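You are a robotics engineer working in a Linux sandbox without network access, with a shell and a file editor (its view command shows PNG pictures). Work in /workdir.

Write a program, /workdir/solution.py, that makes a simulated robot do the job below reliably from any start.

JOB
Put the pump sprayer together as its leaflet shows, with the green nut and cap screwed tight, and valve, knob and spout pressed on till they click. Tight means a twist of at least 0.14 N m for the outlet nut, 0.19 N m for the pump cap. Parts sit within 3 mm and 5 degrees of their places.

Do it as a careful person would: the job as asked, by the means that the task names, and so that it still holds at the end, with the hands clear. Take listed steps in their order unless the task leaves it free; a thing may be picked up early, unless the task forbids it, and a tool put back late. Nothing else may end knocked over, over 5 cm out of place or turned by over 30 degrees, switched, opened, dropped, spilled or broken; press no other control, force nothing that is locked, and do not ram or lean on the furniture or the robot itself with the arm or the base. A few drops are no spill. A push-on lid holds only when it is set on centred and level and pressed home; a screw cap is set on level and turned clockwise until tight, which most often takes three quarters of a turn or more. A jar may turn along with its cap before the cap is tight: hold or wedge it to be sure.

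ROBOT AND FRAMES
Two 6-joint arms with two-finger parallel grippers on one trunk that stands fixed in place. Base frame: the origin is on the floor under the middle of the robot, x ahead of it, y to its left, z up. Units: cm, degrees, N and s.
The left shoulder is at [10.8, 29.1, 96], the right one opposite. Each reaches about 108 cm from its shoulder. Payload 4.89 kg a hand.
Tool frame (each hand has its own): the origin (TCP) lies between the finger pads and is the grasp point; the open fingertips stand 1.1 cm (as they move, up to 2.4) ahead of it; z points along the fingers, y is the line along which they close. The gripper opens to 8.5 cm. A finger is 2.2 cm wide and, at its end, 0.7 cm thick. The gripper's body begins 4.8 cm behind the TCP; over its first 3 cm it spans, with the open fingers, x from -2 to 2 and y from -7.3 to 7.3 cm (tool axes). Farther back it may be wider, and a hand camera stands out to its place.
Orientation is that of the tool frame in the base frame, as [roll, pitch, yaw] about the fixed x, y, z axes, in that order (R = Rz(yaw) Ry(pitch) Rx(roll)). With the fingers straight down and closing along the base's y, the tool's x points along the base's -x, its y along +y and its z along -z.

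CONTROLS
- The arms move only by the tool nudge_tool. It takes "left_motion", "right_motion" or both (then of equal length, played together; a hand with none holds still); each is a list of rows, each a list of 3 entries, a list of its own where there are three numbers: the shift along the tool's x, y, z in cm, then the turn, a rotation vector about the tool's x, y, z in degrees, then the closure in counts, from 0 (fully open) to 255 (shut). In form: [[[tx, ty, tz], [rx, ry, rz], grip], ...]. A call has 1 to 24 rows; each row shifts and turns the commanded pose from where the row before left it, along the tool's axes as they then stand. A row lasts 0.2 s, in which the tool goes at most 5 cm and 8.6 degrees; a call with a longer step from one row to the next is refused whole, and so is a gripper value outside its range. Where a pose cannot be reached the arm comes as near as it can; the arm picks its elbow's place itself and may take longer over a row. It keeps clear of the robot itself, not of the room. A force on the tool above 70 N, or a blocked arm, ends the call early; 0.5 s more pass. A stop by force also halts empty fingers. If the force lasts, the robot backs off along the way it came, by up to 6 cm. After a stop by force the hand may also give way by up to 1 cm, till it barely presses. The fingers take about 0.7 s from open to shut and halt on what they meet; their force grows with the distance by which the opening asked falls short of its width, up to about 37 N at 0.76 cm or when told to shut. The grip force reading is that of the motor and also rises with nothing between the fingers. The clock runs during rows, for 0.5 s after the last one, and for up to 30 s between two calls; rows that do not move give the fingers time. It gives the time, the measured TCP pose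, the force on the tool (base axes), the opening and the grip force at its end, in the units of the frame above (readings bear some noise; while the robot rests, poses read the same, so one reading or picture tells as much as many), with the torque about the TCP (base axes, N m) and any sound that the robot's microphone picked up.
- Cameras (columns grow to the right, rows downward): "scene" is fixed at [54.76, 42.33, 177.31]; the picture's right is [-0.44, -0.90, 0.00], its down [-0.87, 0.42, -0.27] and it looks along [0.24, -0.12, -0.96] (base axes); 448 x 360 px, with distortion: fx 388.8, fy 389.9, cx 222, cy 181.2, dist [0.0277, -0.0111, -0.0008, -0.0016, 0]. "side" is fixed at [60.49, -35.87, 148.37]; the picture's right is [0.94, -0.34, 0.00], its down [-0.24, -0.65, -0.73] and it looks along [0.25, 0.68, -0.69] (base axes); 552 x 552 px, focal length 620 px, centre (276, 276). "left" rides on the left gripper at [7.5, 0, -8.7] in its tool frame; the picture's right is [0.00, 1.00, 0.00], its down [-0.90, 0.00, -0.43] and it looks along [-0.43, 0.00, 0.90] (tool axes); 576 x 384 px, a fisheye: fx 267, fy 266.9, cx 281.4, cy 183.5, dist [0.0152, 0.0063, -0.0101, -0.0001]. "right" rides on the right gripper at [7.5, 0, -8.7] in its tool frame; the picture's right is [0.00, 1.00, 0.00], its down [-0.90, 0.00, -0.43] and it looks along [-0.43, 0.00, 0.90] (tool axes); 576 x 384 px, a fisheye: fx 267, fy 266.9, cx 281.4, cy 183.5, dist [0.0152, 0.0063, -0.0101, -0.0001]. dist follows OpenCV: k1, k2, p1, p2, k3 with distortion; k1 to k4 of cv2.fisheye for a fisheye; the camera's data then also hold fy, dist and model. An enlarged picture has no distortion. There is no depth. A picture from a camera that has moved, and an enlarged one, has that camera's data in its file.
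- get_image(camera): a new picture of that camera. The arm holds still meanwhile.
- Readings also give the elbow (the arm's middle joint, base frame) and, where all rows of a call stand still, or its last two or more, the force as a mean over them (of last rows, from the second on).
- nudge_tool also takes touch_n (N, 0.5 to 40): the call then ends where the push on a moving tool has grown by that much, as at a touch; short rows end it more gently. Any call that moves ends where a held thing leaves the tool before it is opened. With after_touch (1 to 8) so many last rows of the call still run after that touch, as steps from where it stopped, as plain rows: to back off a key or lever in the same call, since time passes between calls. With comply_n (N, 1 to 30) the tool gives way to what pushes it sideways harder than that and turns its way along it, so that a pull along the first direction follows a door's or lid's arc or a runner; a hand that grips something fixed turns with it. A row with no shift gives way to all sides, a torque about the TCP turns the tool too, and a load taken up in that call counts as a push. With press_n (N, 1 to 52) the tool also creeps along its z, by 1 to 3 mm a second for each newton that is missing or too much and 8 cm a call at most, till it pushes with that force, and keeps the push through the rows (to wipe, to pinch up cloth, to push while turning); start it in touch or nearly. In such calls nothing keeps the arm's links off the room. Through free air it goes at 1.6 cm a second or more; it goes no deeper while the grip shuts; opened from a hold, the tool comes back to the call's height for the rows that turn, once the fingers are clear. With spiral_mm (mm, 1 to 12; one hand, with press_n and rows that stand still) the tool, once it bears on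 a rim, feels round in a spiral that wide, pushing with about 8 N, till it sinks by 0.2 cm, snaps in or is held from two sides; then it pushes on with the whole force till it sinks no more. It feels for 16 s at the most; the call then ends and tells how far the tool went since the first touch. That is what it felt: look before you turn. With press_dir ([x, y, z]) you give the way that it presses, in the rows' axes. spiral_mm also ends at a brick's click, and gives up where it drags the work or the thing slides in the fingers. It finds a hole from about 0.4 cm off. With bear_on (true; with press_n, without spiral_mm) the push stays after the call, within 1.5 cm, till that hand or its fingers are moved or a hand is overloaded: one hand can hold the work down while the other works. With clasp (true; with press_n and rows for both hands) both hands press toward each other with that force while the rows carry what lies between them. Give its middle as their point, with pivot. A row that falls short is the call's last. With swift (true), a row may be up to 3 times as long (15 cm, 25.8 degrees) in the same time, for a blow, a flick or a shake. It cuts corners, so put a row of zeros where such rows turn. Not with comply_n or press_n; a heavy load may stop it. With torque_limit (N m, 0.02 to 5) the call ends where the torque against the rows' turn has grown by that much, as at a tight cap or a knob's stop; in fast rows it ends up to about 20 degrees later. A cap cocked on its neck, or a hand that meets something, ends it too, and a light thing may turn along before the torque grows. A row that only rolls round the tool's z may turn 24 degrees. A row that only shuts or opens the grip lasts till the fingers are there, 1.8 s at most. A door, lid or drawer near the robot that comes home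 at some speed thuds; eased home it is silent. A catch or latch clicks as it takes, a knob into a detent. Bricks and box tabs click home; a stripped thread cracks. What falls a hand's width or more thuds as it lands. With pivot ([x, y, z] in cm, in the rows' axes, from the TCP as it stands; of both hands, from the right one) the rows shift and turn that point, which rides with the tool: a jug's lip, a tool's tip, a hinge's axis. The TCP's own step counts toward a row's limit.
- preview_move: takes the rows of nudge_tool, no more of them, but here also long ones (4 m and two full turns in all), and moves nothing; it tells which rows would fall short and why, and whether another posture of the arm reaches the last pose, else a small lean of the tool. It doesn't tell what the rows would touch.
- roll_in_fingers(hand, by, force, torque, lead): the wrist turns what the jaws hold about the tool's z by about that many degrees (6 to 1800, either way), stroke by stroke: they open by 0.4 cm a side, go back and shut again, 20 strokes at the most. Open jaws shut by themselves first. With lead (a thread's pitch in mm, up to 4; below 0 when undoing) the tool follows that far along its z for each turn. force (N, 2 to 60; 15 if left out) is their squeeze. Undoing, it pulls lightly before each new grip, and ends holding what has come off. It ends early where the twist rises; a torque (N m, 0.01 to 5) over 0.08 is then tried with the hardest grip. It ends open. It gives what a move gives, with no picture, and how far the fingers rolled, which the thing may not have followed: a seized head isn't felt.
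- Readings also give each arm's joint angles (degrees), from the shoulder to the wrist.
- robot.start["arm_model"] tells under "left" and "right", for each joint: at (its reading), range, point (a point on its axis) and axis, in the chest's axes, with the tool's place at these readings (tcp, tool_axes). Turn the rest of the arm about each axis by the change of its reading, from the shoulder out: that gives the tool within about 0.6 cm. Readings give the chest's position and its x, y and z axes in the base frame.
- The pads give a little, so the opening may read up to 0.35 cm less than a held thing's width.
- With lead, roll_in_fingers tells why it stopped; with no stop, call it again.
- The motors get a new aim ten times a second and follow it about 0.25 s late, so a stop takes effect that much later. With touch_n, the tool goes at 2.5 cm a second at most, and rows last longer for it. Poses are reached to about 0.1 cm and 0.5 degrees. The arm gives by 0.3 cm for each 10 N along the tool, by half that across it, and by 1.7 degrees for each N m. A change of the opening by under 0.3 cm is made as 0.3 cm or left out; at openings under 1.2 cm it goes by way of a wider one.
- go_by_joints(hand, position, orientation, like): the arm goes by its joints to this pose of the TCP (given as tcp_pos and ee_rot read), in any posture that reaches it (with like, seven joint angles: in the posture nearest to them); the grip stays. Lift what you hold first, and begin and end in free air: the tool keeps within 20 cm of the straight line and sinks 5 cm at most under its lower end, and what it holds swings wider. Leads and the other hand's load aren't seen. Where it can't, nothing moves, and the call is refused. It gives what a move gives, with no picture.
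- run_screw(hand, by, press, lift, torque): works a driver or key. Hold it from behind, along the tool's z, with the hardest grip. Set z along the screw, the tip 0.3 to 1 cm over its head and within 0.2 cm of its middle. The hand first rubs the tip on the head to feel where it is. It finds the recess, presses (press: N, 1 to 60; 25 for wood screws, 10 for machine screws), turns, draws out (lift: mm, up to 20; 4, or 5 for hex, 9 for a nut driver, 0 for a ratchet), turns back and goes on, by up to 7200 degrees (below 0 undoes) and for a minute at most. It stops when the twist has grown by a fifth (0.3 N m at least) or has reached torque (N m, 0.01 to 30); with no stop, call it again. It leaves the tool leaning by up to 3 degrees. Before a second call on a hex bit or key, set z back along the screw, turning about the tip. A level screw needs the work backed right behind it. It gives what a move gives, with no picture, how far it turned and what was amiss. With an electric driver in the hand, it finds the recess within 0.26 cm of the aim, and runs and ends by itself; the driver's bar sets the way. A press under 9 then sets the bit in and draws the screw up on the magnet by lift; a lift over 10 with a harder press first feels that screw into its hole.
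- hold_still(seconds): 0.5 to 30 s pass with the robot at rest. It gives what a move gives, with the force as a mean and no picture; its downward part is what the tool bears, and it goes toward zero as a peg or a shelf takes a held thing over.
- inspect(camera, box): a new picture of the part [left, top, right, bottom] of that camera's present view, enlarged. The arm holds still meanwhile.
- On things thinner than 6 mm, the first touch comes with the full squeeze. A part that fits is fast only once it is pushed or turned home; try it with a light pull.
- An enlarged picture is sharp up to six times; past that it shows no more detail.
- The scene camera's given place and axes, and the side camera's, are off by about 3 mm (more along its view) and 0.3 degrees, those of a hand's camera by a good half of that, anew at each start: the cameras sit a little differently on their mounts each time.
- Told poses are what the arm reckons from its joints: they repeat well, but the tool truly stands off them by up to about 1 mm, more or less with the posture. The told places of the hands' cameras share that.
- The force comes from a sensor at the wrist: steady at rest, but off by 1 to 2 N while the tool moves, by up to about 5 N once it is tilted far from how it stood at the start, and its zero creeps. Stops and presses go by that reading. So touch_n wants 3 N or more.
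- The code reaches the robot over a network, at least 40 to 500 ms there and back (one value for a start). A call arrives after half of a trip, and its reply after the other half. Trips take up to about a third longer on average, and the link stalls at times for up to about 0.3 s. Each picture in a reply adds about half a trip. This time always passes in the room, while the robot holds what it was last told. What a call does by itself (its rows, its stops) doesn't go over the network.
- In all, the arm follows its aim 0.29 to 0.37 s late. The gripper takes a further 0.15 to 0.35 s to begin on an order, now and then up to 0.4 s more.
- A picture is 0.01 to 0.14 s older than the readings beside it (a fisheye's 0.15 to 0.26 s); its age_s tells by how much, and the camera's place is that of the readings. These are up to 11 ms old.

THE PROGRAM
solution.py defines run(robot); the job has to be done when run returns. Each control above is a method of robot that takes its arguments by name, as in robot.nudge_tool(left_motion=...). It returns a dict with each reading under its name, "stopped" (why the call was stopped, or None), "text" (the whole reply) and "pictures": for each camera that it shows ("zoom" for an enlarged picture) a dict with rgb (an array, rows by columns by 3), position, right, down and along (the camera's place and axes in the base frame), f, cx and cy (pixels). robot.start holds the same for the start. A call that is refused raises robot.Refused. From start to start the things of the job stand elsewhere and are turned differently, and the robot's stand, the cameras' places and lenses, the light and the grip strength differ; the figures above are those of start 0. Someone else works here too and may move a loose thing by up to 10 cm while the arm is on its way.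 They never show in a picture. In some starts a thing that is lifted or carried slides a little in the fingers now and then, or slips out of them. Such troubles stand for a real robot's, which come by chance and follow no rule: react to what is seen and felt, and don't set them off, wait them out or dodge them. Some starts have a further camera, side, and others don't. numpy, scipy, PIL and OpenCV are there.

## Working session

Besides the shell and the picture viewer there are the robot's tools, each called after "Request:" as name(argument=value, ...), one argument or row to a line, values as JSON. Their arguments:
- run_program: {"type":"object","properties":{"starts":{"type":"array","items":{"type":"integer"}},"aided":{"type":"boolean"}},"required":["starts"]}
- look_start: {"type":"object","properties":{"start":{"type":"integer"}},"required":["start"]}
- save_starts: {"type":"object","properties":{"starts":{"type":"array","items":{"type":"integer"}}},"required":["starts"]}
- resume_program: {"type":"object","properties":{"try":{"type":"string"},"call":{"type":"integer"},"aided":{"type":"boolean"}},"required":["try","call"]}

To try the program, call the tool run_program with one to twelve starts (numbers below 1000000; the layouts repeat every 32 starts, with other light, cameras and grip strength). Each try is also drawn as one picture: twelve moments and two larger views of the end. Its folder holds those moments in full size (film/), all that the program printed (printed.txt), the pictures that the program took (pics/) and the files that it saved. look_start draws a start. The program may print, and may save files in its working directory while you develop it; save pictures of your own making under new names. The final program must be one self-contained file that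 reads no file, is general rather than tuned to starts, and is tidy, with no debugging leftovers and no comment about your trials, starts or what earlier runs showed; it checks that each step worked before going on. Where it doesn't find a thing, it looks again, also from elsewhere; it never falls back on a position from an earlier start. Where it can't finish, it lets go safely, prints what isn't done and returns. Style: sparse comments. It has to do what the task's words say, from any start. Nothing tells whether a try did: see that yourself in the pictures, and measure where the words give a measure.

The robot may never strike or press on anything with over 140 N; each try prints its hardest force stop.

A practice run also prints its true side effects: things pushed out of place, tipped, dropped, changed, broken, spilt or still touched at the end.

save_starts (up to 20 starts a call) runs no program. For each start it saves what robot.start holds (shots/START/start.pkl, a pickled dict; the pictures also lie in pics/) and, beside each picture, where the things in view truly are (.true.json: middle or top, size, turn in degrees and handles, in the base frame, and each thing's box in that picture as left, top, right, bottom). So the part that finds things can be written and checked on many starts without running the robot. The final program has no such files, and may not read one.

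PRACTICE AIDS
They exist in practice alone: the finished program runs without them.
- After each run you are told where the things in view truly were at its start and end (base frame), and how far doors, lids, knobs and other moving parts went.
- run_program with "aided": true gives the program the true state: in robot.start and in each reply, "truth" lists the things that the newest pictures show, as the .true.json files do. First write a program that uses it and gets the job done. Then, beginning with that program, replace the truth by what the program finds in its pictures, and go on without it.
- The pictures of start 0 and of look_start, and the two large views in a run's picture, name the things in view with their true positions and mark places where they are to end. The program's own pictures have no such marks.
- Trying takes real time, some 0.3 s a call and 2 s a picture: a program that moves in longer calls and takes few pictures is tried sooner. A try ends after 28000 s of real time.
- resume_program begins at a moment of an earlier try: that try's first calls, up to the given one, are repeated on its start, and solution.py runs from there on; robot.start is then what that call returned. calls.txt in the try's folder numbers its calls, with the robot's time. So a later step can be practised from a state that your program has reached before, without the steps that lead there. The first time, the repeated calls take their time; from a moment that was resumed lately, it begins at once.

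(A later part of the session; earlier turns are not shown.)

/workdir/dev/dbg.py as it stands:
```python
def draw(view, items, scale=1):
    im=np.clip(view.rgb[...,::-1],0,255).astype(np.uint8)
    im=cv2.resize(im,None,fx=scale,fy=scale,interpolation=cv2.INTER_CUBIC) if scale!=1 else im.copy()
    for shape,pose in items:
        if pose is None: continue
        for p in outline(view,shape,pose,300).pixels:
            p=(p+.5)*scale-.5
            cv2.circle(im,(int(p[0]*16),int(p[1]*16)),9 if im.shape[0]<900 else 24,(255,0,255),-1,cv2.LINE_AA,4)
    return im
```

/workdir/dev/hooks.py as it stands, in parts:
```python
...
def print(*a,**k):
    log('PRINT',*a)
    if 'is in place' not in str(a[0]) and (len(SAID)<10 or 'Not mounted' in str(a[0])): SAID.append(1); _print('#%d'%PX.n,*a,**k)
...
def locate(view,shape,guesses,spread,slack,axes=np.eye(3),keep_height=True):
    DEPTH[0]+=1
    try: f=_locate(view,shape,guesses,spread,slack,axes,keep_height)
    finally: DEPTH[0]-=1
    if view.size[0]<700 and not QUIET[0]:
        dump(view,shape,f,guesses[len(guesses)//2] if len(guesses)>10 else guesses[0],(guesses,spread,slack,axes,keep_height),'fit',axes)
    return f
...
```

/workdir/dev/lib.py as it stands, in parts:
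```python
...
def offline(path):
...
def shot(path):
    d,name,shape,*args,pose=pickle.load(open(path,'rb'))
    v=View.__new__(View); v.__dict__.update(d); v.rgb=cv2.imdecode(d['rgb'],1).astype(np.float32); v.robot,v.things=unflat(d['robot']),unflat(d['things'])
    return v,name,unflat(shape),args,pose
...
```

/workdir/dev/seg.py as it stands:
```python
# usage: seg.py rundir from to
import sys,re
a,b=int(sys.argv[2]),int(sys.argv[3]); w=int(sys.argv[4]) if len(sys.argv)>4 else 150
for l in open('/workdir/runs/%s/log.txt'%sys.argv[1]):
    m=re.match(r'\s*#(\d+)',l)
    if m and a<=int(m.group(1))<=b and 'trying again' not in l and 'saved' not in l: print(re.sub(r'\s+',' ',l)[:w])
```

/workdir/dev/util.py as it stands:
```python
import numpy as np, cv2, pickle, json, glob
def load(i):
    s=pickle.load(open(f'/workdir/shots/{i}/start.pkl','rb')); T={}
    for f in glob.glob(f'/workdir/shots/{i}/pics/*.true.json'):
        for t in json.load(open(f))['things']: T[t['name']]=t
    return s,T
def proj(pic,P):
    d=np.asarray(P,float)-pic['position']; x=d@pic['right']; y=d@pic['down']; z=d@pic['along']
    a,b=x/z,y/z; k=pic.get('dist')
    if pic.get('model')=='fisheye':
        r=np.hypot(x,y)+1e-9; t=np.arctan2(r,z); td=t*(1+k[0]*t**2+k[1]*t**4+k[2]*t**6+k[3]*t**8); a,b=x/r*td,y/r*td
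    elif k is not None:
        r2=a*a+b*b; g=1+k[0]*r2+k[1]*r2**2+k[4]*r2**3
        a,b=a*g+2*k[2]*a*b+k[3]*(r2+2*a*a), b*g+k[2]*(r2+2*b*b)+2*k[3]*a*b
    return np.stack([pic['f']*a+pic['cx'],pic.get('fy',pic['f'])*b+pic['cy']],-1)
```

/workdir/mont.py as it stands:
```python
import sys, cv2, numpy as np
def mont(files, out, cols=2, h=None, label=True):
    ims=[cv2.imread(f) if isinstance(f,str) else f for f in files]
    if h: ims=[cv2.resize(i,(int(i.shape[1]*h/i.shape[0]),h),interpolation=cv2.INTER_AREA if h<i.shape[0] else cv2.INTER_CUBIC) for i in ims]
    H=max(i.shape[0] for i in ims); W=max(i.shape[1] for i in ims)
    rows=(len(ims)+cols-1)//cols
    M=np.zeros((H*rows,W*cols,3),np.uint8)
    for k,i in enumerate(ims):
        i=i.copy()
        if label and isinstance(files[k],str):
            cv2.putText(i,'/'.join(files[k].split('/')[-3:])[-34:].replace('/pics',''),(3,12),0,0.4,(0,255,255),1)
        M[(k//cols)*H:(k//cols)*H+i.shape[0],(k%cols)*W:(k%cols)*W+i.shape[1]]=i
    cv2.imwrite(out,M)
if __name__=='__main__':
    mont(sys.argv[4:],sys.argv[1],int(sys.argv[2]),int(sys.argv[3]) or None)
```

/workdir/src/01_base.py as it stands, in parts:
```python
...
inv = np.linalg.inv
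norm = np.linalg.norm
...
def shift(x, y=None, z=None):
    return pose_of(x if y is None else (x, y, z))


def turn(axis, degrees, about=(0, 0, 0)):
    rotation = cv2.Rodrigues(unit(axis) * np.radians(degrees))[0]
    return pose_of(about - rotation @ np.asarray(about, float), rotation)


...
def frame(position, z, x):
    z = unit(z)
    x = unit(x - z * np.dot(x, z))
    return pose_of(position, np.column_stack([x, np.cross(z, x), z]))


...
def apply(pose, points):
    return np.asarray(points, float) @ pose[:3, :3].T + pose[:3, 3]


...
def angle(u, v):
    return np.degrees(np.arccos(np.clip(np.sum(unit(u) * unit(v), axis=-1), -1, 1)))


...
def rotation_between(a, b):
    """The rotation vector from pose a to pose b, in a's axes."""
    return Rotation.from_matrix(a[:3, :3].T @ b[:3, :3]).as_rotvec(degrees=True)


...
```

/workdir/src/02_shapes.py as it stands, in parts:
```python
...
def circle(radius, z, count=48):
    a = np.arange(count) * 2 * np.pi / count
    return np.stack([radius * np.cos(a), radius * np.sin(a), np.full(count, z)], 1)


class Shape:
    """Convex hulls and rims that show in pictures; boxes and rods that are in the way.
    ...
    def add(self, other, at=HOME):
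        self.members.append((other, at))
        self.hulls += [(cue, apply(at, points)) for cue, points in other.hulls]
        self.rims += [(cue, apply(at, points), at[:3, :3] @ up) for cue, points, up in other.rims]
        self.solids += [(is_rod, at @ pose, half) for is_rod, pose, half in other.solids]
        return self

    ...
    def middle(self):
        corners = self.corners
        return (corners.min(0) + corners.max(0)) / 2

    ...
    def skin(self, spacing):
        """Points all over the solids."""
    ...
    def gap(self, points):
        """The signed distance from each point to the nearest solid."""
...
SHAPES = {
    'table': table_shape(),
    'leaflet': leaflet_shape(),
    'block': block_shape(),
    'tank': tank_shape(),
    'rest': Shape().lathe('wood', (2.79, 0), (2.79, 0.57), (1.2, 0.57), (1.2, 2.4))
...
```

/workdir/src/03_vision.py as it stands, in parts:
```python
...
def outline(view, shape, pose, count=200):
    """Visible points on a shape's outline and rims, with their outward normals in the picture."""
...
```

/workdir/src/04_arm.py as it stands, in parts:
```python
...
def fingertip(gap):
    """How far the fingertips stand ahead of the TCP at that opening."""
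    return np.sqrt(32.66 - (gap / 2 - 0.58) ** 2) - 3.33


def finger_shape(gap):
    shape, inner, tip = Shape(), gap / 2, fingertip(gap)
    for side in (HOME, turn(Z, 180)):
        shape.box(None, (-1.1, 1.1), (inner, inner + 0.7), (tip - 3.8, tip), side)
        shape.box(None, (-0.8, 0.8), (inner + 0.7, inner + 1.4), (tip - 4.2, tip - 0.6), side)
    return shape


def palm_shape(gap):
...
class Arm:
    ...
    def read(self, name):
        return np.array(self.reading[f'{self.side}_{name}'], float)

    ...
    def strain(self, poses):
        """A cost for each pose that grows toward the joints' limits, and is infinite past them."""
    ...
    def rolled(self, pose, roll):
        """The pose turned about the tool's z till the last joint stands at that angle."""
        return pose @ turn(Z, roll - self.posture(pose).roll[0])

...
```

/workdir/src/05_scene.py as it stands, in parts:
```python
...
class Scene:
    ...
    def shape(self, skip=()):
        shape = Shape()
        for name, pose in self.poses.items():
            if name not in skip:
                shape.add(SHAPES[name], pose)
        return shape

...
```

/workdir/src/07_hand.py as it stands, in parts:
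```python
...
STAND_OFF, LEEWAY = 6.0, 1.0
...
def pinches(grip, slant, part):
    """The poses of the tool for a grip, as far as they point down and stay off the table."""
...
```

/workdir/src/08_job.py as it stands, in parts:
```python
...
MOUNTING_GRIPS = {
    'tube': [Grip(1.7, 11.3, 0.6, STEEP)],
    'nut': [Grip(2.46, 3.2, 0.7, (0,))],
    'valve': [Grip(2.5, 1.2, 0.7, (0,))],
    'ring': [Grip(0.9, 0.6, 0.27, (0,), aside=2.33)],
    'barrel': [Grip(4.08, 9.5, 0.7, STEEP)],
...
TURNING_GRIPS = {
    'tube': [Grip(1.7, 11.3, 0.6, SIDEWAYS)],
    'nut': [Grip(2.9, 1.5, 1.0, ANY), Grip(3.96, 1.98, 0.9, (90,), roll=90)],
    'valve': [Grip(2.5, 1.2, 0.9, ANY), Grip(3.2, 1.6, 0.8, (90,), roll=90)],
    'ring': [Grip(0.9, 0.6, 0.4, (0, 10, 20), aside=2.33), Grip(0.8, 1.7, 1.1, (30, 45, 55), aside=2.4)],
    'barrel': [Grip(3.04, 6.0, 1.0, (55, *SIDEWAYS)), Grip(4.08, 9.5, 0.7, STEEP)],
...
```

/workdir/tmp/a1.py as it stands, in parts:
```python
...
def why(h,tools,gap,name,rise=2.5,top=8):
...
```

View /workdir/tmp/m1.png

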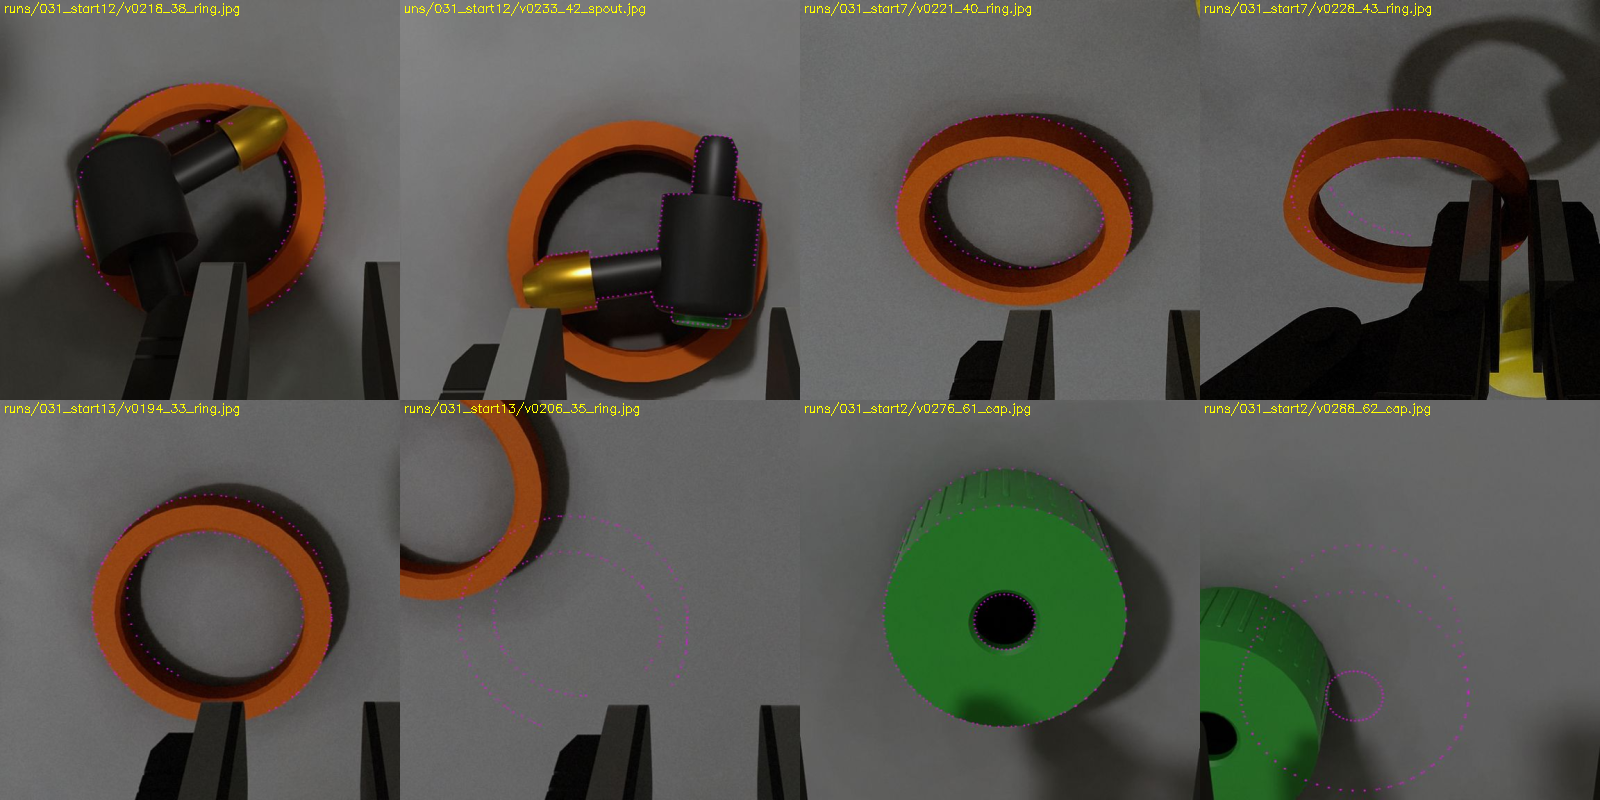

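```bash
cd /workdir && cat tmp/a1.py | head -30; cat > tmp/a3.py <<'E'
exec(open('/workdir/dev/lib.py').read())
j,h,sc=offline('/workdir/runs/031_start10/state_tube.pkl')
for n in sc.poses: 
    m=sc.middle(n); print(n,m,sc.poses[n][:3,2],'rho',[round(norm((m-a.base)[:2]),1) for a in j.arms],'table',apply(inv(sc.poses['table']),m)[:2])
print([a.base for a in j.arms])
E
python3 tmp/a3.py; ls shots/10/pics
```

```text
exec(open('/workdir/dev/lib.py').read())
def why(h,tools,gap,name,rise=2.5,top=8):
    sc=h.scene; out=[]
    for t in tools:
        worst=[]
        for lab,st in (('at',t),('back',t@shift(0,0,-STAND_OFF)),('up',shift(0,0,rise)@t)):
            f,p=(apply(st,q) for q in hand_points(round(gap,1))); b,r=h.arm.balls(st)
            for o in sc.poses:
                if o==name: continue
                g=lambda pts:SHAPES[o].gap(apply(inv(sc.poses[o]),pts))
                if o!='table': worst.append((g(f).min()-.1,lab,o,'finger'))
                worst.append((g(p).min()-.5,lab,o,'palm')); worst.append(((g(b[0])-r).min()-.8,lab,o,'arm%d'%(g(b[0])-r).argmin()))
        w=sorted(worst)[0]; out.append((round(w[0],1),*w[1:],'tilt %.0f az %.0f roll %.0f'%(angle(t[:3,2],-Z),heading(t[:3,2]),h.arm.posture(t).roll[0]),'strain %.1f'%h.arm.strain(t)[0]))
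    for o in sorted(out,reverse=True)[:top]: print('  ',*o)
if __name__=='__main__':
  for path,name in (('runs/030_start1/state_ring.pkl','barrel'),('runs/030_start2/state_nut.pkl','valve')):
    j,h,sc=offline(path); print(name,sc.middle(name),apply(inv(sc.poses['table']),sc.middle(name)),apply(inv(sc.poses['leaflet']),sc.middle(name)))
    for g in MOUNTING_GRIPS[name]+TURNING_GRIPS[name]:
        tools=np.concatenate([h.pick_costs(name,sc.poses[name],g,s)[0] for s in {*g.slants,*np.negative(g.slants)}])
        print(g[:4],len(tools)); why(h,tools,g.width+LEEWAY,name,top=6)
table [100.73  29.68  72.  ] [0. 0. 1.] rho [np.float64(95.5), np.float64(118.8)] table [-0. -0.]
leaflet [120.27  26.31  85.08] [ 0. -0.  1.] rho [np.float64(115.3), np.float64(133.1)] table [19.54 -3.35]
tank [91.65 38.16 78.5 ] [-0. -0.  1.] rho [np.float64(85.7), np.float64(117.3)] table [-9.1   8.47]
block [90.29 54.68 75.75] [0. 0. 1.] rho [np.float64(85.2), np.float64(128.3)] table [-10.48  24.99]
tube [84.08 37.89 79.1 ] [-0. -0.  1.] rho [np.float64(78.2), np.float64(111.7)] table [-16.67   8.19]
plunger [90.49 54.71 80.05] [0. 0. 1.] rho [np.float64(85.4), np.float64(128.4)] table [-10.28  25.01]
rest [82.19 24.21 73.2 ] [ 0. -0.  1.] rho [np.float64(78.2), np.float64(100.9)] table [-18.54  -5.49]
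cap [81.35 13.03 73.55] [-0.  0.  1.] rho [np.float64(80.7), np.float64(93.3)] table [-19.37 -16.67]
knob [71.79 23.32 73.5 ] [-0.  0.  1.] rho [np.float64(68.4), np.float64(92.7)] table [-28.94  -6.39]
ring [84.93  4.69 72.38] [-0.  0.  1.] rho [np.float64(87.3), np.float64(91.7)] table [-15.77 -25.01]
nut [106.52  10.88  73.45] [-0.35  0.94 -0.  ] rho [np.float64(105.2), np.float64(113.6)] table [  5.81 -18.8 ]
valve [76.94 39.51 73.25] [ 0.53 -0.85 -0.  ] rho [np.float64(71.0), np.float64(108.0)] table [-23.8   9.8]
barrel [98.49 17.21 76.95] [-0.  0.  1.] rho [np.float64(95.8), np.float64(109.8)] table [ -2.23 -12.48]
spout [98.79  7.67 72.85] [ 0.84  0.54 -0.  ] rho [np.float64(98.9), np.float64(105.2)] table [ -1.92 -22.01]
[array([ 6.01, 42.01, 96.01]), array([  6.01, -41.99,  96.01])]
000_left.json
000_left.png
000_left.true.json
000_right.json
000_right.png
000_right.true.json
000_scene.json
000_scene.png
000_scene.true.json
000_side.json
000_side.png
000_side.true.json
```

View /workdir/runs/031_start10/film.png

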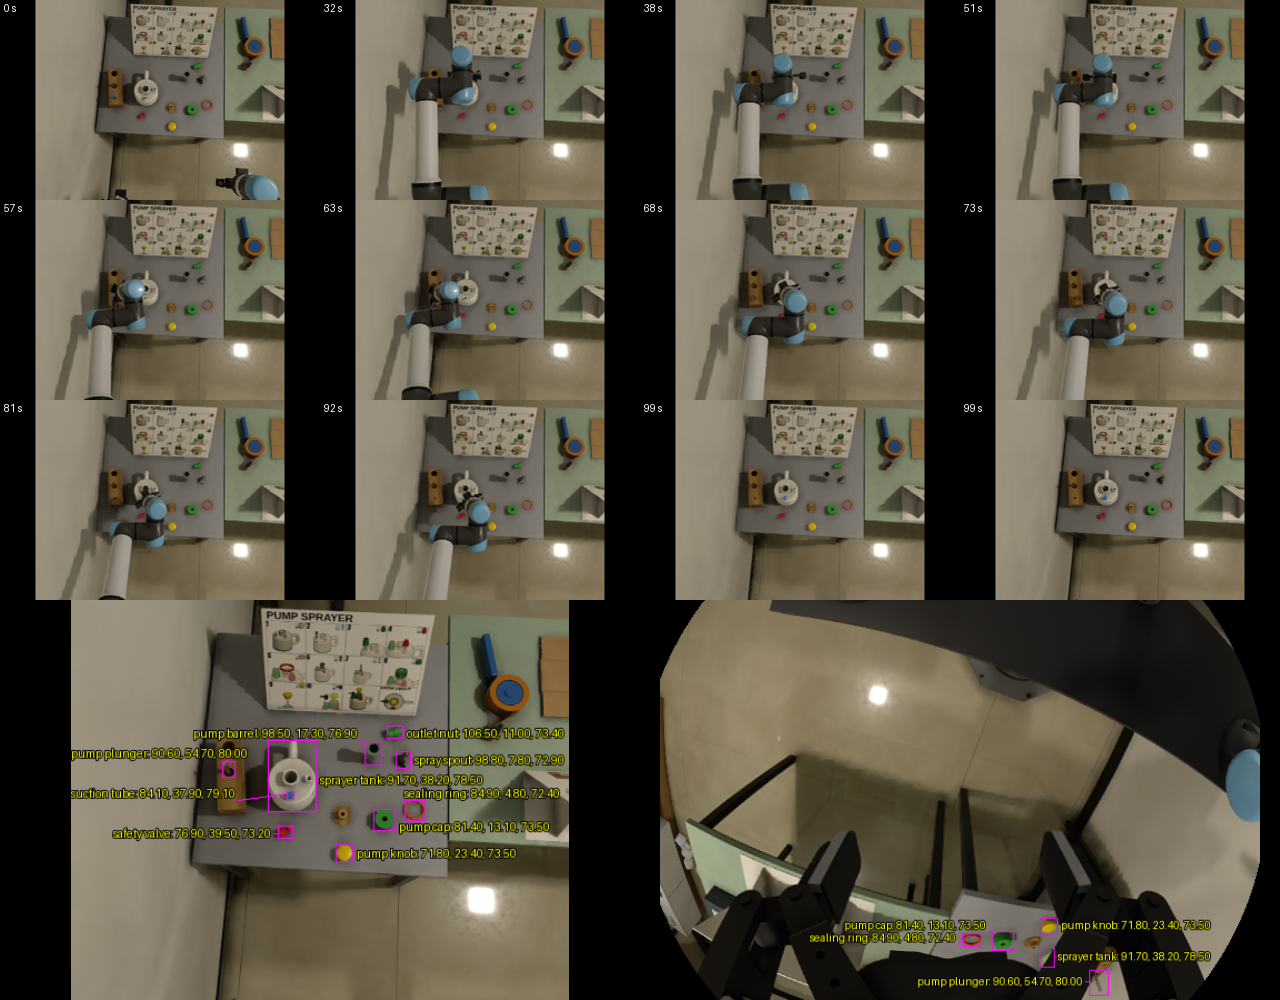

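```bash
cd /workdir && cat > tmp/a3.py <<'E'
import sys; sys.argv=['x']; __name__='m'
exec(open('/workdir/tmp/a1.py').read())
j,h,sc=offline('/workdir/runs/031_start10/state_tube.pkl'); name='nut'
part=sc.poses[name]; part=frame(part[:3,3],part[:3,2],Z)
for g in TURNING_GRIPS[name]:
    tools=np.concatenate([pinches(g,s,part) for s in {*g.slants,*np.negative(g.slants)}])
    st=h.arm.strain(tools); print(g[:3],len(tools),np.isfinite(st).sum())
    why(h,tools[np.isfinite(st)],g.width+LEEWAY,name,top=6)
for lean in range(0,70,10):
    far=max(r for r in np.arange(60,125,.5) if np.isfinite(h.arm.strain(h.arm.rolled(frame(h.arm.base*[1,1,0]+[r,0,73.5],turn(Y,-lean)[:3,:3]@-Z,X),0))[0]))
    print(lean,far,end='; ')
E
python3 tmp/a3.py
```

```text
(2.9, 1.5, 1.0) 154 0
(3.96, 1.98, 0.9) 46 0
0 92.0; 10 96.0; 20 99.5; 30 102.5; 40 104.5; 50 106.0; 60 106.0; 
```

```bash
cd /workdir && python3 dev/seg.py 031_start1 411 440 130 | head -34; echo; python3 dev/seg.py 031_start6 423 445 130| head -20
```

```text
#411 t635 fit v0411_69_tank 0.70 d [-0.01 0. 0. ] r [0. 0. 0.2] 
#411 t635 VERIFY v0411_70_knob 0.91 d [ 0. -0.05 -0.1 ] r [0. 0.3 0.2] 
#411 t635 done knob cpu 2 truth@411 [84.8, 32.4, 90.6] tilt 0 yaw -99.0 truth@411 [81.9, 33.3, 78.5] tilt 0 yaw 164.0 
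#411 t635 PRINT The knob is in place. 
#411 t635 plan spout 6.02 up tilt 46 roll -144 cpu 0.3 
#415 t644 fit v0415_71_spout 0.71 d [-0.15 -0.16 0.01] r [0. 0. 0.9] 
#415 t644 take spout [66.57 -1.09 72.87] tilt 90 truth@415 [66.6, -1.2, 72.9] tilt 90 yaw -151.0 
#419 t650 took spout 2.08 2.08 37.7 [0.8 0.7 1.7] 
#423 t658 fit v0423_72_spout 0.64 d [ 0.23 0.07 -0.14] r [ 5.8 -1.6 8.6] 
#423 t658 fit v0423_73_spout 0.54 d [-0.33 0.04 0.4 ] r [-9.2 25.2 -3.8] 
#423 t658 fit v0423_74_rest 0.83 d [-0.09 -0.08 -0. ] r [-0. 0. 0.] 
#426 t661 fit v0426_75_spout 0.64 d [ 0.2 0.08 -0.19] r [11.3 1.8 11.8] 
#426 t661 fit v0426_76_spout 0.64 d [-0.21 -0.12 0.2 ] r [-6.4 -0.3 -6.8] 
#426 t661 fit v0426_77_rest 0.83 d [ 0.01 -0.01 -0. ] r [-0. 0. -0.] 
#429 t663 fit v0429_78_spout 0.68 d [-0.17 -0.06 0.16] r [-6.7 -2.2 -7.1] 
#429 t663 fit v0429_79_spout 0.65 d [-0.44 -0.21 0.43] r [-17.5 -2.7 -18.8] 
#429 t663 fit v0429_80_rest 0.83 d [-0.01 0. -0. ] r [-0. 0. 0.] 
#432 t666 fit v0432_81_spout 0.68 d [-0.26 -0.03 0.27] r [-10.6 -0.5 -11.6] 
#432 t666 fit v0432_82_spout 0.68 d [-0.42 -0.12 0.42] r [-17.3 -0.8 -19. ] 
#432 t666 fit v0432_83_rest 0.83 d [-0.01 0.01 -0. ] r [-0. 0. 0.] 
#435 t669 fit v0435_84_spout 0.68 d [ 0.12 -0.01 -0.13] r [ 6.9 -0.5 7.8] 
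#435 t669 fit v0435_85_spout 0.69 d [-0.24 -0.07 0.21] r [-6.8 -1.4 -7.2] 
#435 t669 fit v0435_86_rest 0.83 d [ 0. -0.02 -0. ] r [-0. 0. 0.] 
#435 t669 TROUBLE the spout cannot be lined up < run mount bring fetch set_down insert hover 
#435 t669 free_hand spout 
#438 t671 fit v0438_87_spout 0.69 d [ 0.17 0.07 -0.12] r [6.6 0.2 7.9] 
#438 t671 fit v0438_88_spout 0.70 d [-0.16 -0.07 0.18] r [-6.5 -0.7 -7.2] 
#438 t671 fit v0438_89_rest 0.84 d [-0.02 -0. -0. ] r [-0. 0. 0.] 

#423 t684 fit v0423_79_tank 0.68 d [-0.05 0.04 -0. ] r [0. 0. 0.1] 
#423 t684 VERIFY v0423_80_knob 0.85 d [-0.02 -0.04 -0.13] r [ 0.1 -0.4 -0. ] 
#423 t684 done knob cpu 2 truth@423 [73.0, 33.0, 90.6] tilt 0 yaw 89.0 truth@423 [75.3, 31.0, 78.5] tilt 0 yaw -42.0 
#423 t684 PRINT The knob is in place. 
#423 t684 plan spout 3.3 lie tilt 8 roll 29 cpu 2.5 
#427 t692 fit v0427_81_spout 0.70 d [-0.04 0.01 -0.01] r [ 0. 0. -0.1] 
#427 t692 take spout [60.03 36.17 72.84] tilt 90 truth@427 [60.0, 36.0, 72.9] tilt 90 yaw 67.0 
 #429 t696 nudge_tool: row 8 (left hand): touch 
#430 t697 TROUBLE the arm was stopped: stopped in row 8 (left hand): the force on the tool changed by as much as was asked; the co
#430 t697 free_hand None 
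#433 t701 plan spout 4.7 lie tilt 31 roll 38 cpu 2.7 
#437 t708 fit v0437_82_spout 0.76 d [ 0. -0.04 -0. ] r [0.1 0. 0.5] 
#437 t708 take spout [60.03 36.12 72.84] tilt 90 truth@437 [60.0, 36.0, 72.9] tilt 90 yaw 68.0 
#441 t714 took spout 2.07 2.08 42.7 [ 0.5 -1.3 -0.2] 
#444 t720 fit v0444_83_spout 0.72 d [-0.1 0.04 0.03] r [-0.6 1.3 -1.9] 
#445 t721 lower from [ 7.56 -27.54 3.33] truth@445 [61.2, 5.4, 75.1] tilt 90 yaw 60.0 
```

```bash
cd /workdir && d=runs/031_start1; python3 mont.py tmp/m1.png 4 400 $d/v0423_72_spout.jpg $d/v0426_75_spout.jpg $d/v0429_78_spout.jpg $d/v0432_81_spout.jpg runs/031_start6/v0427_81_spout.jpg runs/031_start13/v0487_19_spout.jpg runs/031_start13/v0494_24_spout.jpg runs/031_start3/v0469_12_spout.jpg; python3 dev/seg.py 031_start15 1 47 130| grep -v tank | head -20;  python3 dev/seg.py 031_start15 195 315 110| grep -v tank | head -40
```

```text
#47 t77 PRINT FIND spout 
#197 t324 took valve 2.48 2.5 28.9 [ 1.1 0.8 -0.8] 
#201 t332 fit v0201_28_valve 0.66 d [ 0.01 0.03 -0.27] r [-0. -4.8 0. ] 
#201 t332 fit v0201_29_valve 0.65 d [ 0.01 0.03 -0.27] r [-0. -4.9 0. ] 
#202 t333 lower from [-14.06 -29.68 2.24] truth@202 [61.1, 4.5, 75.9] tilt 1 yaw -150.0 
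 #203 t336 nudge_tool: row 7 (left hand): touch 
#203 t336 lowered to [-14.03 -29.69 0.02] [ 0.7 -0.4 2.1] 
#205 t338 plan valve 1.78 mount tilt 0 roll -67 cpu 0.1 
#209 t342 fit v0209_30_valve 0.92 d [-0.16 -0.07 -0.03] r [-0.1 -0.5 -0. ] 
#209 t342 take valve [61.12 4.45 73.58] tilt 0 truth@209 [61.1, 4.5, 73.6] tilt 0 yaw -150.0 
#213 t349 took valve 2.48 2.5 29.6 [ 0.4 0.2 -1.1] 
#216 t353 fit v0216_31_valve 0.77 d [-0.02 0.06 -0. ] r [ 0.2 0.3 -0. ] 
#219 t358 lower from [ 0. -4.65 12.43] truth@219 [71.6, 31.3, 86.1] tilt 0 yaw -106.0 
 #220 t359 nudge_tool: row 5 (left hand): touch 
#220 t359 lowered to [ 0.06 -4.65 10.9 ] [ 0.8 -0.6 0.8] 
#221 t361 press 14 [-2.3 -0.4 14.5] tips 11.35 
#222 t363 press 21 [-1.3 -0.2 20.6] tips 11.34 
 #223 t365 nudge_tool: snap 
#223 t365 press 27 [-5.2 -2.2 23.1] tips 10.83 
#228 t370 VERIFY v0228_34_valve 0.89 d [-0. 0.02 -0.01] r [ 0.3 0.1 -0.1] 
#228 t370 done valve cpu 2 truth@228 [71.7, 31.3, 84.4] tilt 0 yaw -106.0 truth@228 [73.9, 36.3, 78.5] tilt 0 
#228 t370 PRINT The valve is in place. 
#228 t370 plan ring 3.17 mount tilt 0 roll 78 cpu 0.1 
#233 t380 fit v0233_35_ring 0.64 d [ 0.01 -0.04 0.01] r [-0. 0. 0.] 
#233 t380 fit v0233_36_ring 0.64 d [ 0.01 -0.04 0.01] r [-0. 0. 0.] 
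#233 t380 take ring [78.58 18.94 72.39] tilt 0 truth@233 [78.5, 18.9, 72.4] tilt 0 yaw -157.0 
#237 t387 took ring 0.84 0.9 29.1 [ 0.1 -0.3 -0.7] 
#240 t391 fit v0240_37_ring 0.68 d [-0.08 -0.09 -0.05] r [ 0.1 -3.2 0. ] 
#240 t391 fit v0240_38_ring 0.70 d [-0.09 -0.1 -0.05] r [ 0.1 -3.9 0. ] 
#243 t395 lower from [ 0.02 0.05 13.33] truth@243 [71.0, 36.0, 85.9] tilt 3 yaw -146.0 
 #244 t396 nudge_tool: row 3 (left hand): touch 
#244 t396 lowered to [ 0.03 0.05 12.96] [ 0.2 -0.4 0.5] 
#249 t401 fit v0249_40_ring 0.70 d [0.01 0.03 0.01] r [ 0.1 -0.9 0. ] 
#252 t404 lower from [ 0.06 0.03 13.37] truth@252 [71.1, 36.0, 85.9] tilt 4 yaw -146.0 
 #253 t406 nudge_tool: row 3 (left hand): touch 
#253 t406 lowered to [ 0.07 0.04 13. ] [ 0.9 -0.7 0.9] 
#258 t410 fit v0258_42_ring 0.71 d [-0.03 -0.02 0.01] r [ 0. -0. 0.] 
#263 t416 lower from [-0. -0.12 13.41] truth@263 [71.0, 35.8, 86.0] tilt 4 yaw -146.0 
 #264 t417 nudge_tool: row 3 (left hand): touch 
#264 t417 lowered to [-0.03 -0.14 12.96] [ 0.1 -0.3 0.8] 
#269 t421 fit v0269_44_ring 0.70 d [ 0.02 0.01 -0. ] r [0. 0.3 0. ] 
```

View /workdir/tmp/m1.png

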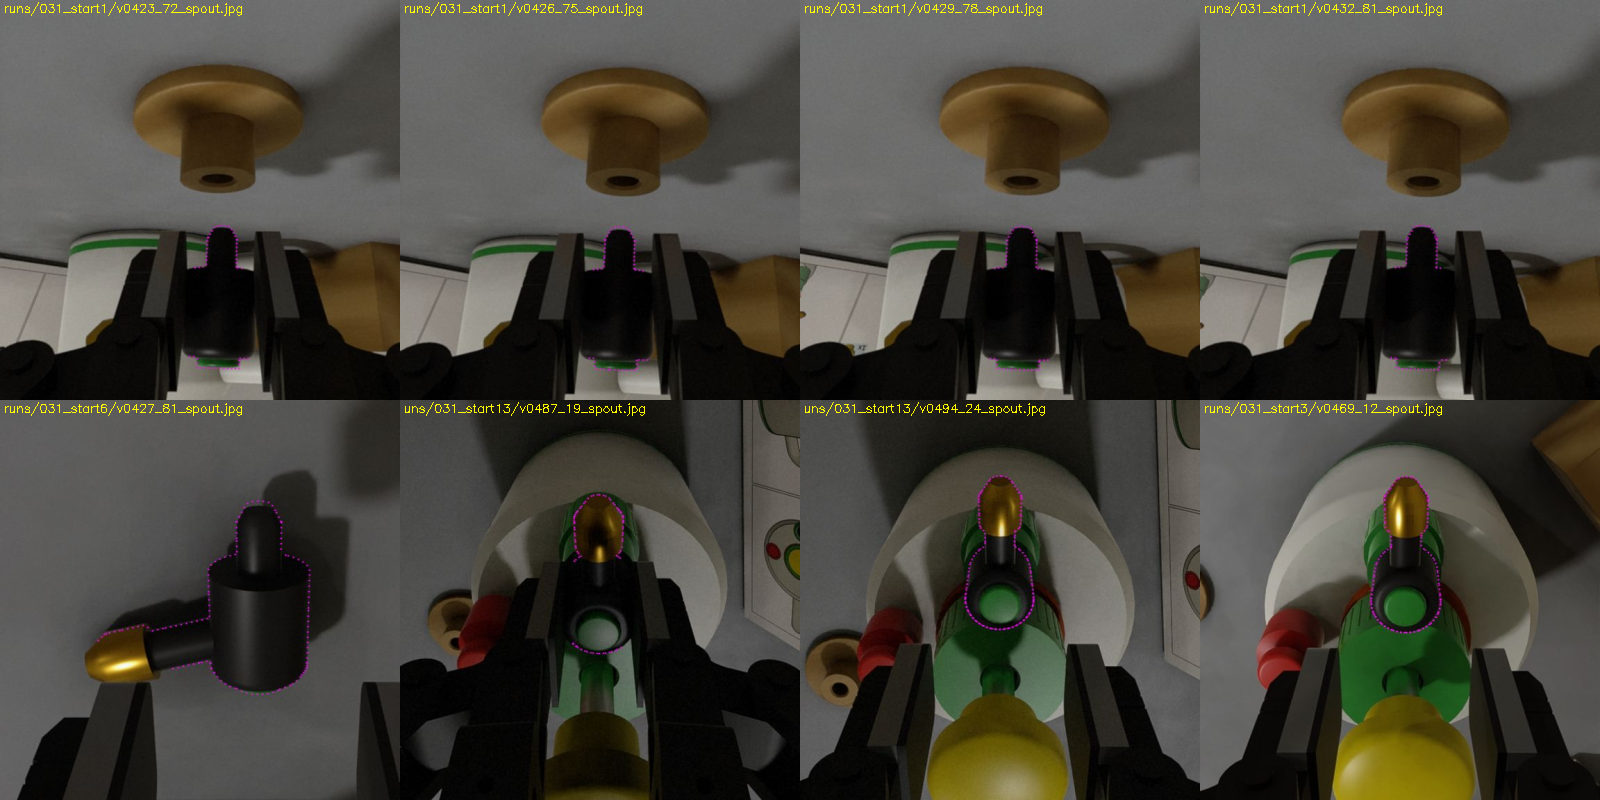

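```bash
cd /workdir && for s in 0 1 2 3 5 6 7 13 15; do echo -n "$s: "; grep -A8 "took ring" runs/031_start$s/log.txt | grep -E "_ring|lower" | sed -E 's/#[0-9]+ t[0-9]+ +//; s/truth@[0-9]+ \[[^]]*\]//; s/ +/ /g; s/yaw.*//' | head -4 | tr '\n' '|' | cut -c1-260; echo; done
cat > tmp/a4.py <<'E'
exec(open('/workdir/dev/lib.py').read())
for kind,G in (('M',MOUNTING_GRIPS),('T',TURNING_GRIPS)):
  for name,grips in G.items():
    for g in grips:
        bad=[]
        for s in g.slants:
            tip=fingertip(g.width)
            t=turn(Z,g.yaws[0])@shift(0,0,g.height)@turn(Y,180+s)@turn(Z,g.roll)@shift(0,g.aside,g.reach-tip)
            sh=Shape().add(finger_shape(g.width+LEEWAY),t).add(palm_shape(g.width+LEEWAY),t)
            m=sh.gap(SHAPES[name].skin(.15)).min()
            if m<.12: bad.append((s,round(m,2)))
        if bad: print(kind,name,g[:3],bad)
E
python3 tmp/a4.py
```

```text
0: fit v0202_33_ring 0.76 d [ 0.08 -0.09 0.05] r [-0. -2.5 -0. ]|lower from [ 0.02 0.03 13.39] tilt 3 |lowered to [ 0.03 0.04 12.74] [0.4 0. 1.1]|VERIFY v0211_36_ring 0.46 d [0.01 0.03 0.16] r [0. 0. 0.3]|

1: fit v0209_36_ring 0.72 d [ 0.04 0.05 -0.03] r [ 0.1 -2.8 0. ]|lower from [-0.02 -0.01 13.4 ] tilt 3 |lowered to [-0.01 0.02 12.74] [0.5 0.3 0.9]|VERIFY v0218_39_ring 0.76 d [0.02 0.03 0.06] r [-0.1 0.1 0.9]|

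2: fit v0214_40_ring 0.70 d [0.07 0.01 0.06] r [ 0. -6. -0.]|fit v0217_42_ring 0.78 d [-0.02 0. 0.01] r [ 0. -0.6 0. ]|lower from [ 0.03 0.01 13.44] tilt 3 |lowered to [ 0.02 0.03 12.79] [-0.3 -0.1 0.7]|

3: fit v0199_36_ring 0.73 d [ 0.01 -0.08 0. ] r [ 0. -2.2 0. ]|lower from [-0.02 -0.03 13.42] tilt 2 |lowered to [-0.01 0.02 12.81] [-0.5 0.5 1.1]|VERIFY v0208_39_ring 0.12 d [-0. 0. -0.06] r [-0. 0. 0.2]|

5: fit v0213_35_ring 0.72 d [ 0.04 -0.06 0.03] r [ 0. -3. 0.]|lower from [ 0.02 0. 13.33] tilt 3 |lowered to [-0.01 0.03 12.81] [0.5 0.2 0.4]|VERIFY v0222_38_ring 0.06 d [-0. 0. -0.06] r [-0. -0. -0.1]|

6: fit v0216_42_ring 0.75 d [-0.05 -0.04 -0.01] r [ 0. -3.3 -0. ]|lower from [-0.02 -0.02 13.37] tilt 3 |lowered to [ 0. -0.01 12.82] [ 0.1 -0.3 1.2]|VERIFY v0225_45_ring 0.19 d [ 0. -0. -0.01] r [-0. 0. 0.]|

7: fit v0228_42_ring 0.33 d [ 0.05 -0.11 0. ] r [-0. -3. -0.]|fit v0228_43_ring 0.44 d [ 0.19 -0.05 0.09] r [ 0. 2.3 -0. ]|fit v0231_44_ring 0.35 d [ 0.09 -0.05 0.05] r [-0.1 -0.8 0. ]|fit v0231_45_ring 0.42 d [ 0.18 -0.05 0.09] r [-0. 2.2 -0. ]|

13: fit v0218_40_ring 0.77 d [-0. -0.01 -0.01] r [ 0.1 -3.3 -0. ]|lower from [ 0.01 0.02 13.43] tilt 3 |lowered to [ 0.01 -0. 12.61] [-0.9 0.4 0.5]|VERIFY v0227_43_ring 0.70 d [0.01 0.02 0.01] r [0. 0. 0.2]|

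15: fit v0240_37_ring 0.68 d [-0.08 -0.09 -0.05] r [ 0.1 -3.2 0. ]|fit v0240_38_ring 0.70 d [-0.09 -0.1 -0.05] r [ 0.1 -3.9 0. ]|lower from [ 0.02 0.05 13.33] tilt 3 |lowered to [ 0.03 0.05 12.96] [ 0.2 -0.4 0.5]|

T spout (2.08, 1.9, 0.8) [(60, np.float64(-0.31)), (75, np.float64(-0.3)), (90, np.float64(-0.26)), (105, np.float64(-0.3)), (120, np.float64(-0.31))]
```

```bash
cd /workdir && cat > tmp/a5.py <<'E'
exec(open('/workdir/dev/lib.py').read())
ims=[]
for p in ('runs/031_start13/v0211_38_ring.pkl','runs/031_start13/v0218_40_ring.pkl'):
    v,name,sh,args,pose=shot(p)
    if 'v0218' in p: pose=args[0][0]
    px=outline(v,sh,pose,300).pixels; lo=px.min(0).astype(int)-15; hi=px.max(0).astype(int)+15
    im=(np.clip(v.rgb[lo[1]:hi[1],lo[0]:hi[0],::-1]/255,0,1)**.55*255).astype(np.uint8); k=800/im.shape[1]
    im=cv2.resize(im,None,fx=k,fy=k,interpolation=cv2.INTER_CUBIC)
    for q in (px-lo+.5)*k-.5: cv2.circle(im,tuple(int(round(x)) for x in q),1,(255,0,255),-1)
    ims.append(np.pad(im,((0,800-im.shape[0]),(0,800-im.shape[1]),(0,0))))
cv2.imwrite('tmp/m1.png',np.hstack(ims))
E
python3 tmp/a5.py
```

```text
(no output)
```

View /workdir/tmp/m1.png

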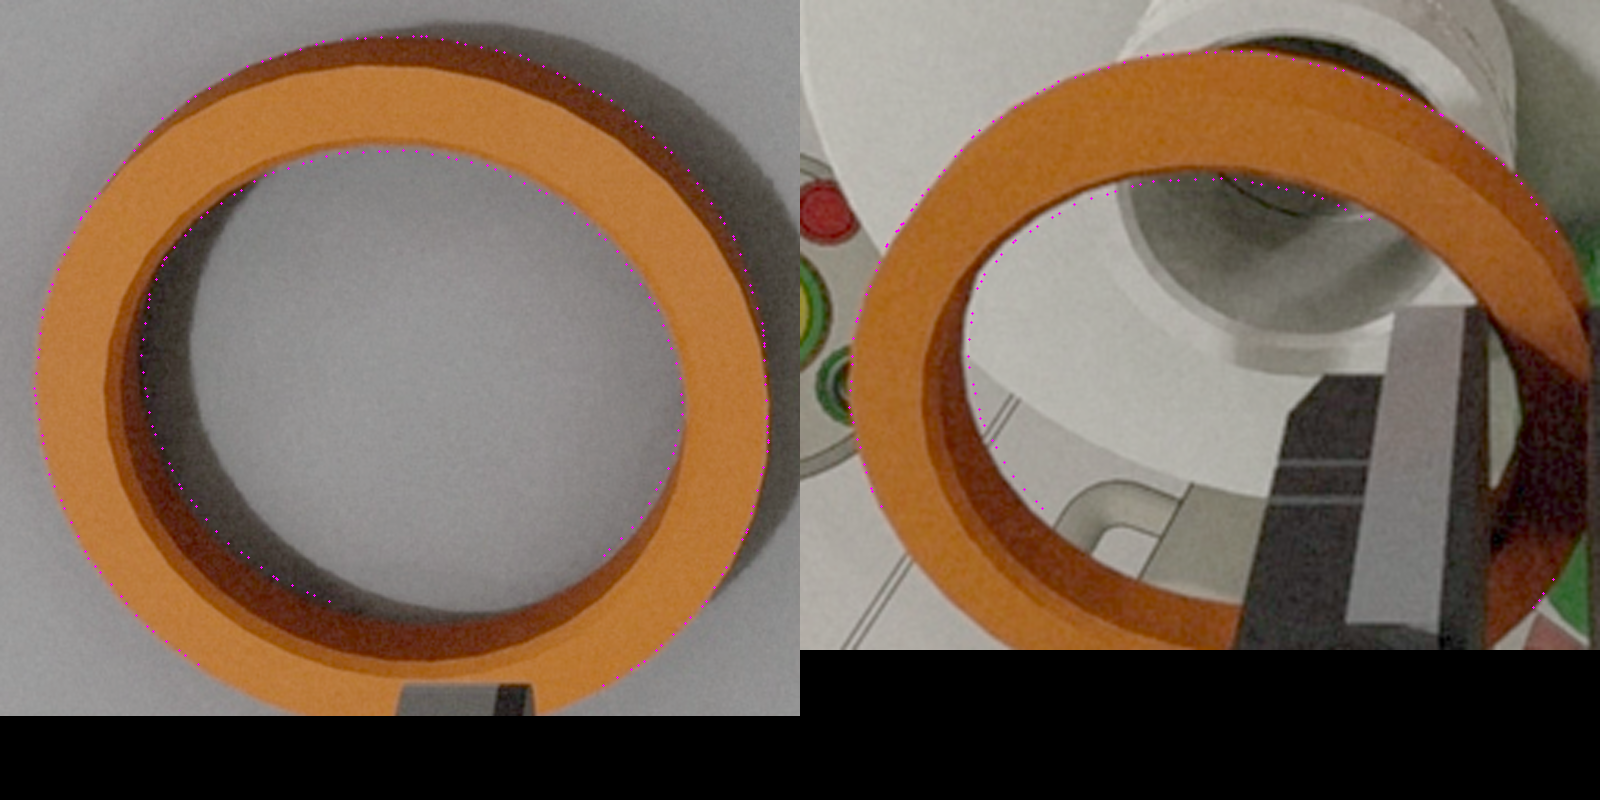

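```bash
cd /workdir && cat > tmp/a6.py <<'E'
exec(open('/workdir/dev/lib.py').read())
def ring(ri,dz,dr,ro=2.81,h=.75):
    s=Shape(); loops=[circle(r,z,24) for r,z in ((ro,0),(ro,h),(ri+dr,h),(ri,h-dz),(ri,dz),(ri+dr,0))]
    for i in range(24): s.hulls.append(('orange',np.vstack([l[[i-1,i]] for l in loops])))
    s.solids=SHAPES['ring'].solids; return s
H=[shot('runs/031_start%s_ring.pkl'%p) for p in '0/v0202_33 1/v0209_36 3/v0199_36 5/v0213_35 6/v0216_42 13/v0218_40 15/v0240_37'.split()]
T=[shot('runs/031_start%s_ring.pkl'%p) for p in '13/v0211_38 7/v0221_40 15/v0233_35 13/v0194_33'.split()]
for par in ((2.16,0.01,0.01),(2.16,.15,.12),(2.16,.22,.15),(2.18,.15,.12),(2.2,.15,.12),(2.18,.22,.15),(2.18,.15,.12,2.8),(2.18,.15,.12,2.82),(2.18,.15,.12,2.81,.8),(2.18,.15,.12,2.81,.7)):
    s=ring(*par); out=[];sc=[];zs=[]
    for v,n,_,a,p in H:
        f=locate(v,s,*a); out.append((a[0][0][:3,:3]@rotation_between(a[0][0],f.pose)@a[3])[1]); sc.append(f.score); zs.append(((f.pose-a[0][0])[:3,3]@a[3])[2])
    tt=[]
    for v,n,_,a,p in T:
        f=locate(v,s,[p],.3,(1,1,.5,5,5,.01)); tt+=[f.score,angle(f.pose[:3,2],Z),f.pose[2,3]-72]
    print(par,'held %.2f'%np.mean(sc),'ry %.1f+-%.1f dz %.2f'%(np.mean(out),np.std(out),np.mean(zs)),'table',np.reshape(tt,(-1,3)).mean(0))
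E
python3 tmp/a6.py
```

```text
(2.16, 0.01, 0.01) held 0.69 ry -2.5+-0.4 dz -0.00 table [0.71 1.81 0.01]
(2.16, 0.15, 0.12) held 0.70 ry 0.6+-0.5 dz -0.01 table [0.68 0.28 0.06]
(2.16, 0.22, 0.15) held 0.64 ry 1.8+-1.1 dz -0.00 table [0.63 0.89 0.07]
(2.18, 0.15, 0.12) held 0.67 ry 1.7+-0.4 dz -0.01 table [0.61 0.66 0.05]
(2.2, 0.15, 0.12) held 0.62 ry 2.4+-0.4 dz -0.02 table [0.54 1.2  0.05]
(2.18, 0.22, 0.15) held 0.57 ry 1.9+-1.3 dz -0.01 table [0.56 1.32 0.06]
(2.18, 0.15, 0.12, 2.8) held 0.64 ry 1.9+-0.4 dz -0.01 table [0.58 0.84 0.11]
(2.18, 0.15, 0.12, 2.82) held 0.70 ry 1.4+-0.5 dz 0.00 table [0.65 0.62 0.01]
(2.18, 0.15, 0.12, 2.81, 0.8) held 0.73 ry 0.9+-0.2 dz 0.00 table [0.66 0.59 0.  ]
(2.18, 0.15, 0.12, 2.81, 0.7) held 0.58 ry 1.4+-1.0 dz -0.01 table [0.56 0.71 0.11]
```

```bash
cd /workdir && sed -i 's/^for par in .*/for par in ((2.16,.15,.12,2.81,.8),(2.16,.15,.15,2.81,.8),(2.15,.15,.15,2.82,.8),(2.14,.15,.12,2.82,.8),(2.14,.15,.15,2.83,.8),(2.15,.12,.12,2.83,.8),(2.15,.15,.15,2.83,.85),(2.15,.2,.15,2.83,.8)):/' tmp/a6.py && python3 tmp/a6.py
```

```text
(2.16, 0.15, 0.12, 2.81, 0.8) held 0.74 ry 0.1+-0.3 dz 0.01 table [0.73 0.21 0.01]
(2.16, 0.15, 0.15, 2.81, 0.8) held 0.73 ry 0.1+-0.3 dz 0.01 table [0.73 0.24 0.01]
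(2.15, 0.15, 0.15, 2.82, 0.8) held 0.71 ry -0.7+-0.3 dz 0.03 table [ 0.72  0.67 -0.07]
(2.14, 0.15, 0.12, 2.82, 0.8) held 0.70 ry -1.1+-0.3 dz 0.03 table [ 0.69  1.1  -0.09]
(2.14, 0.15, 0.15, 2.83, 0.8) held 0.69 ry -1.5+-0.6 dz 0.03 table [ 0.67  1.14 -0.14]
(2.15, 0.12, 0.12, 2.83, 0.8) held 0.69 ry -2.0+-0.5 dz 0.03 table [ 0.7   1.28 -0.14]
(2.15, 0.15, 0.15, 2.83, 0.85) held 0.66 ry -1.6+-0.4 dz 0.03 table [ 0.65  1.39 -0.2 ]
(2.15, 0.2, 0.15, 2.83, 0.8) held 0.70 ry 0.4+-0.3 dz 0.03 table [ 0.69  0.47 -0.11]
```

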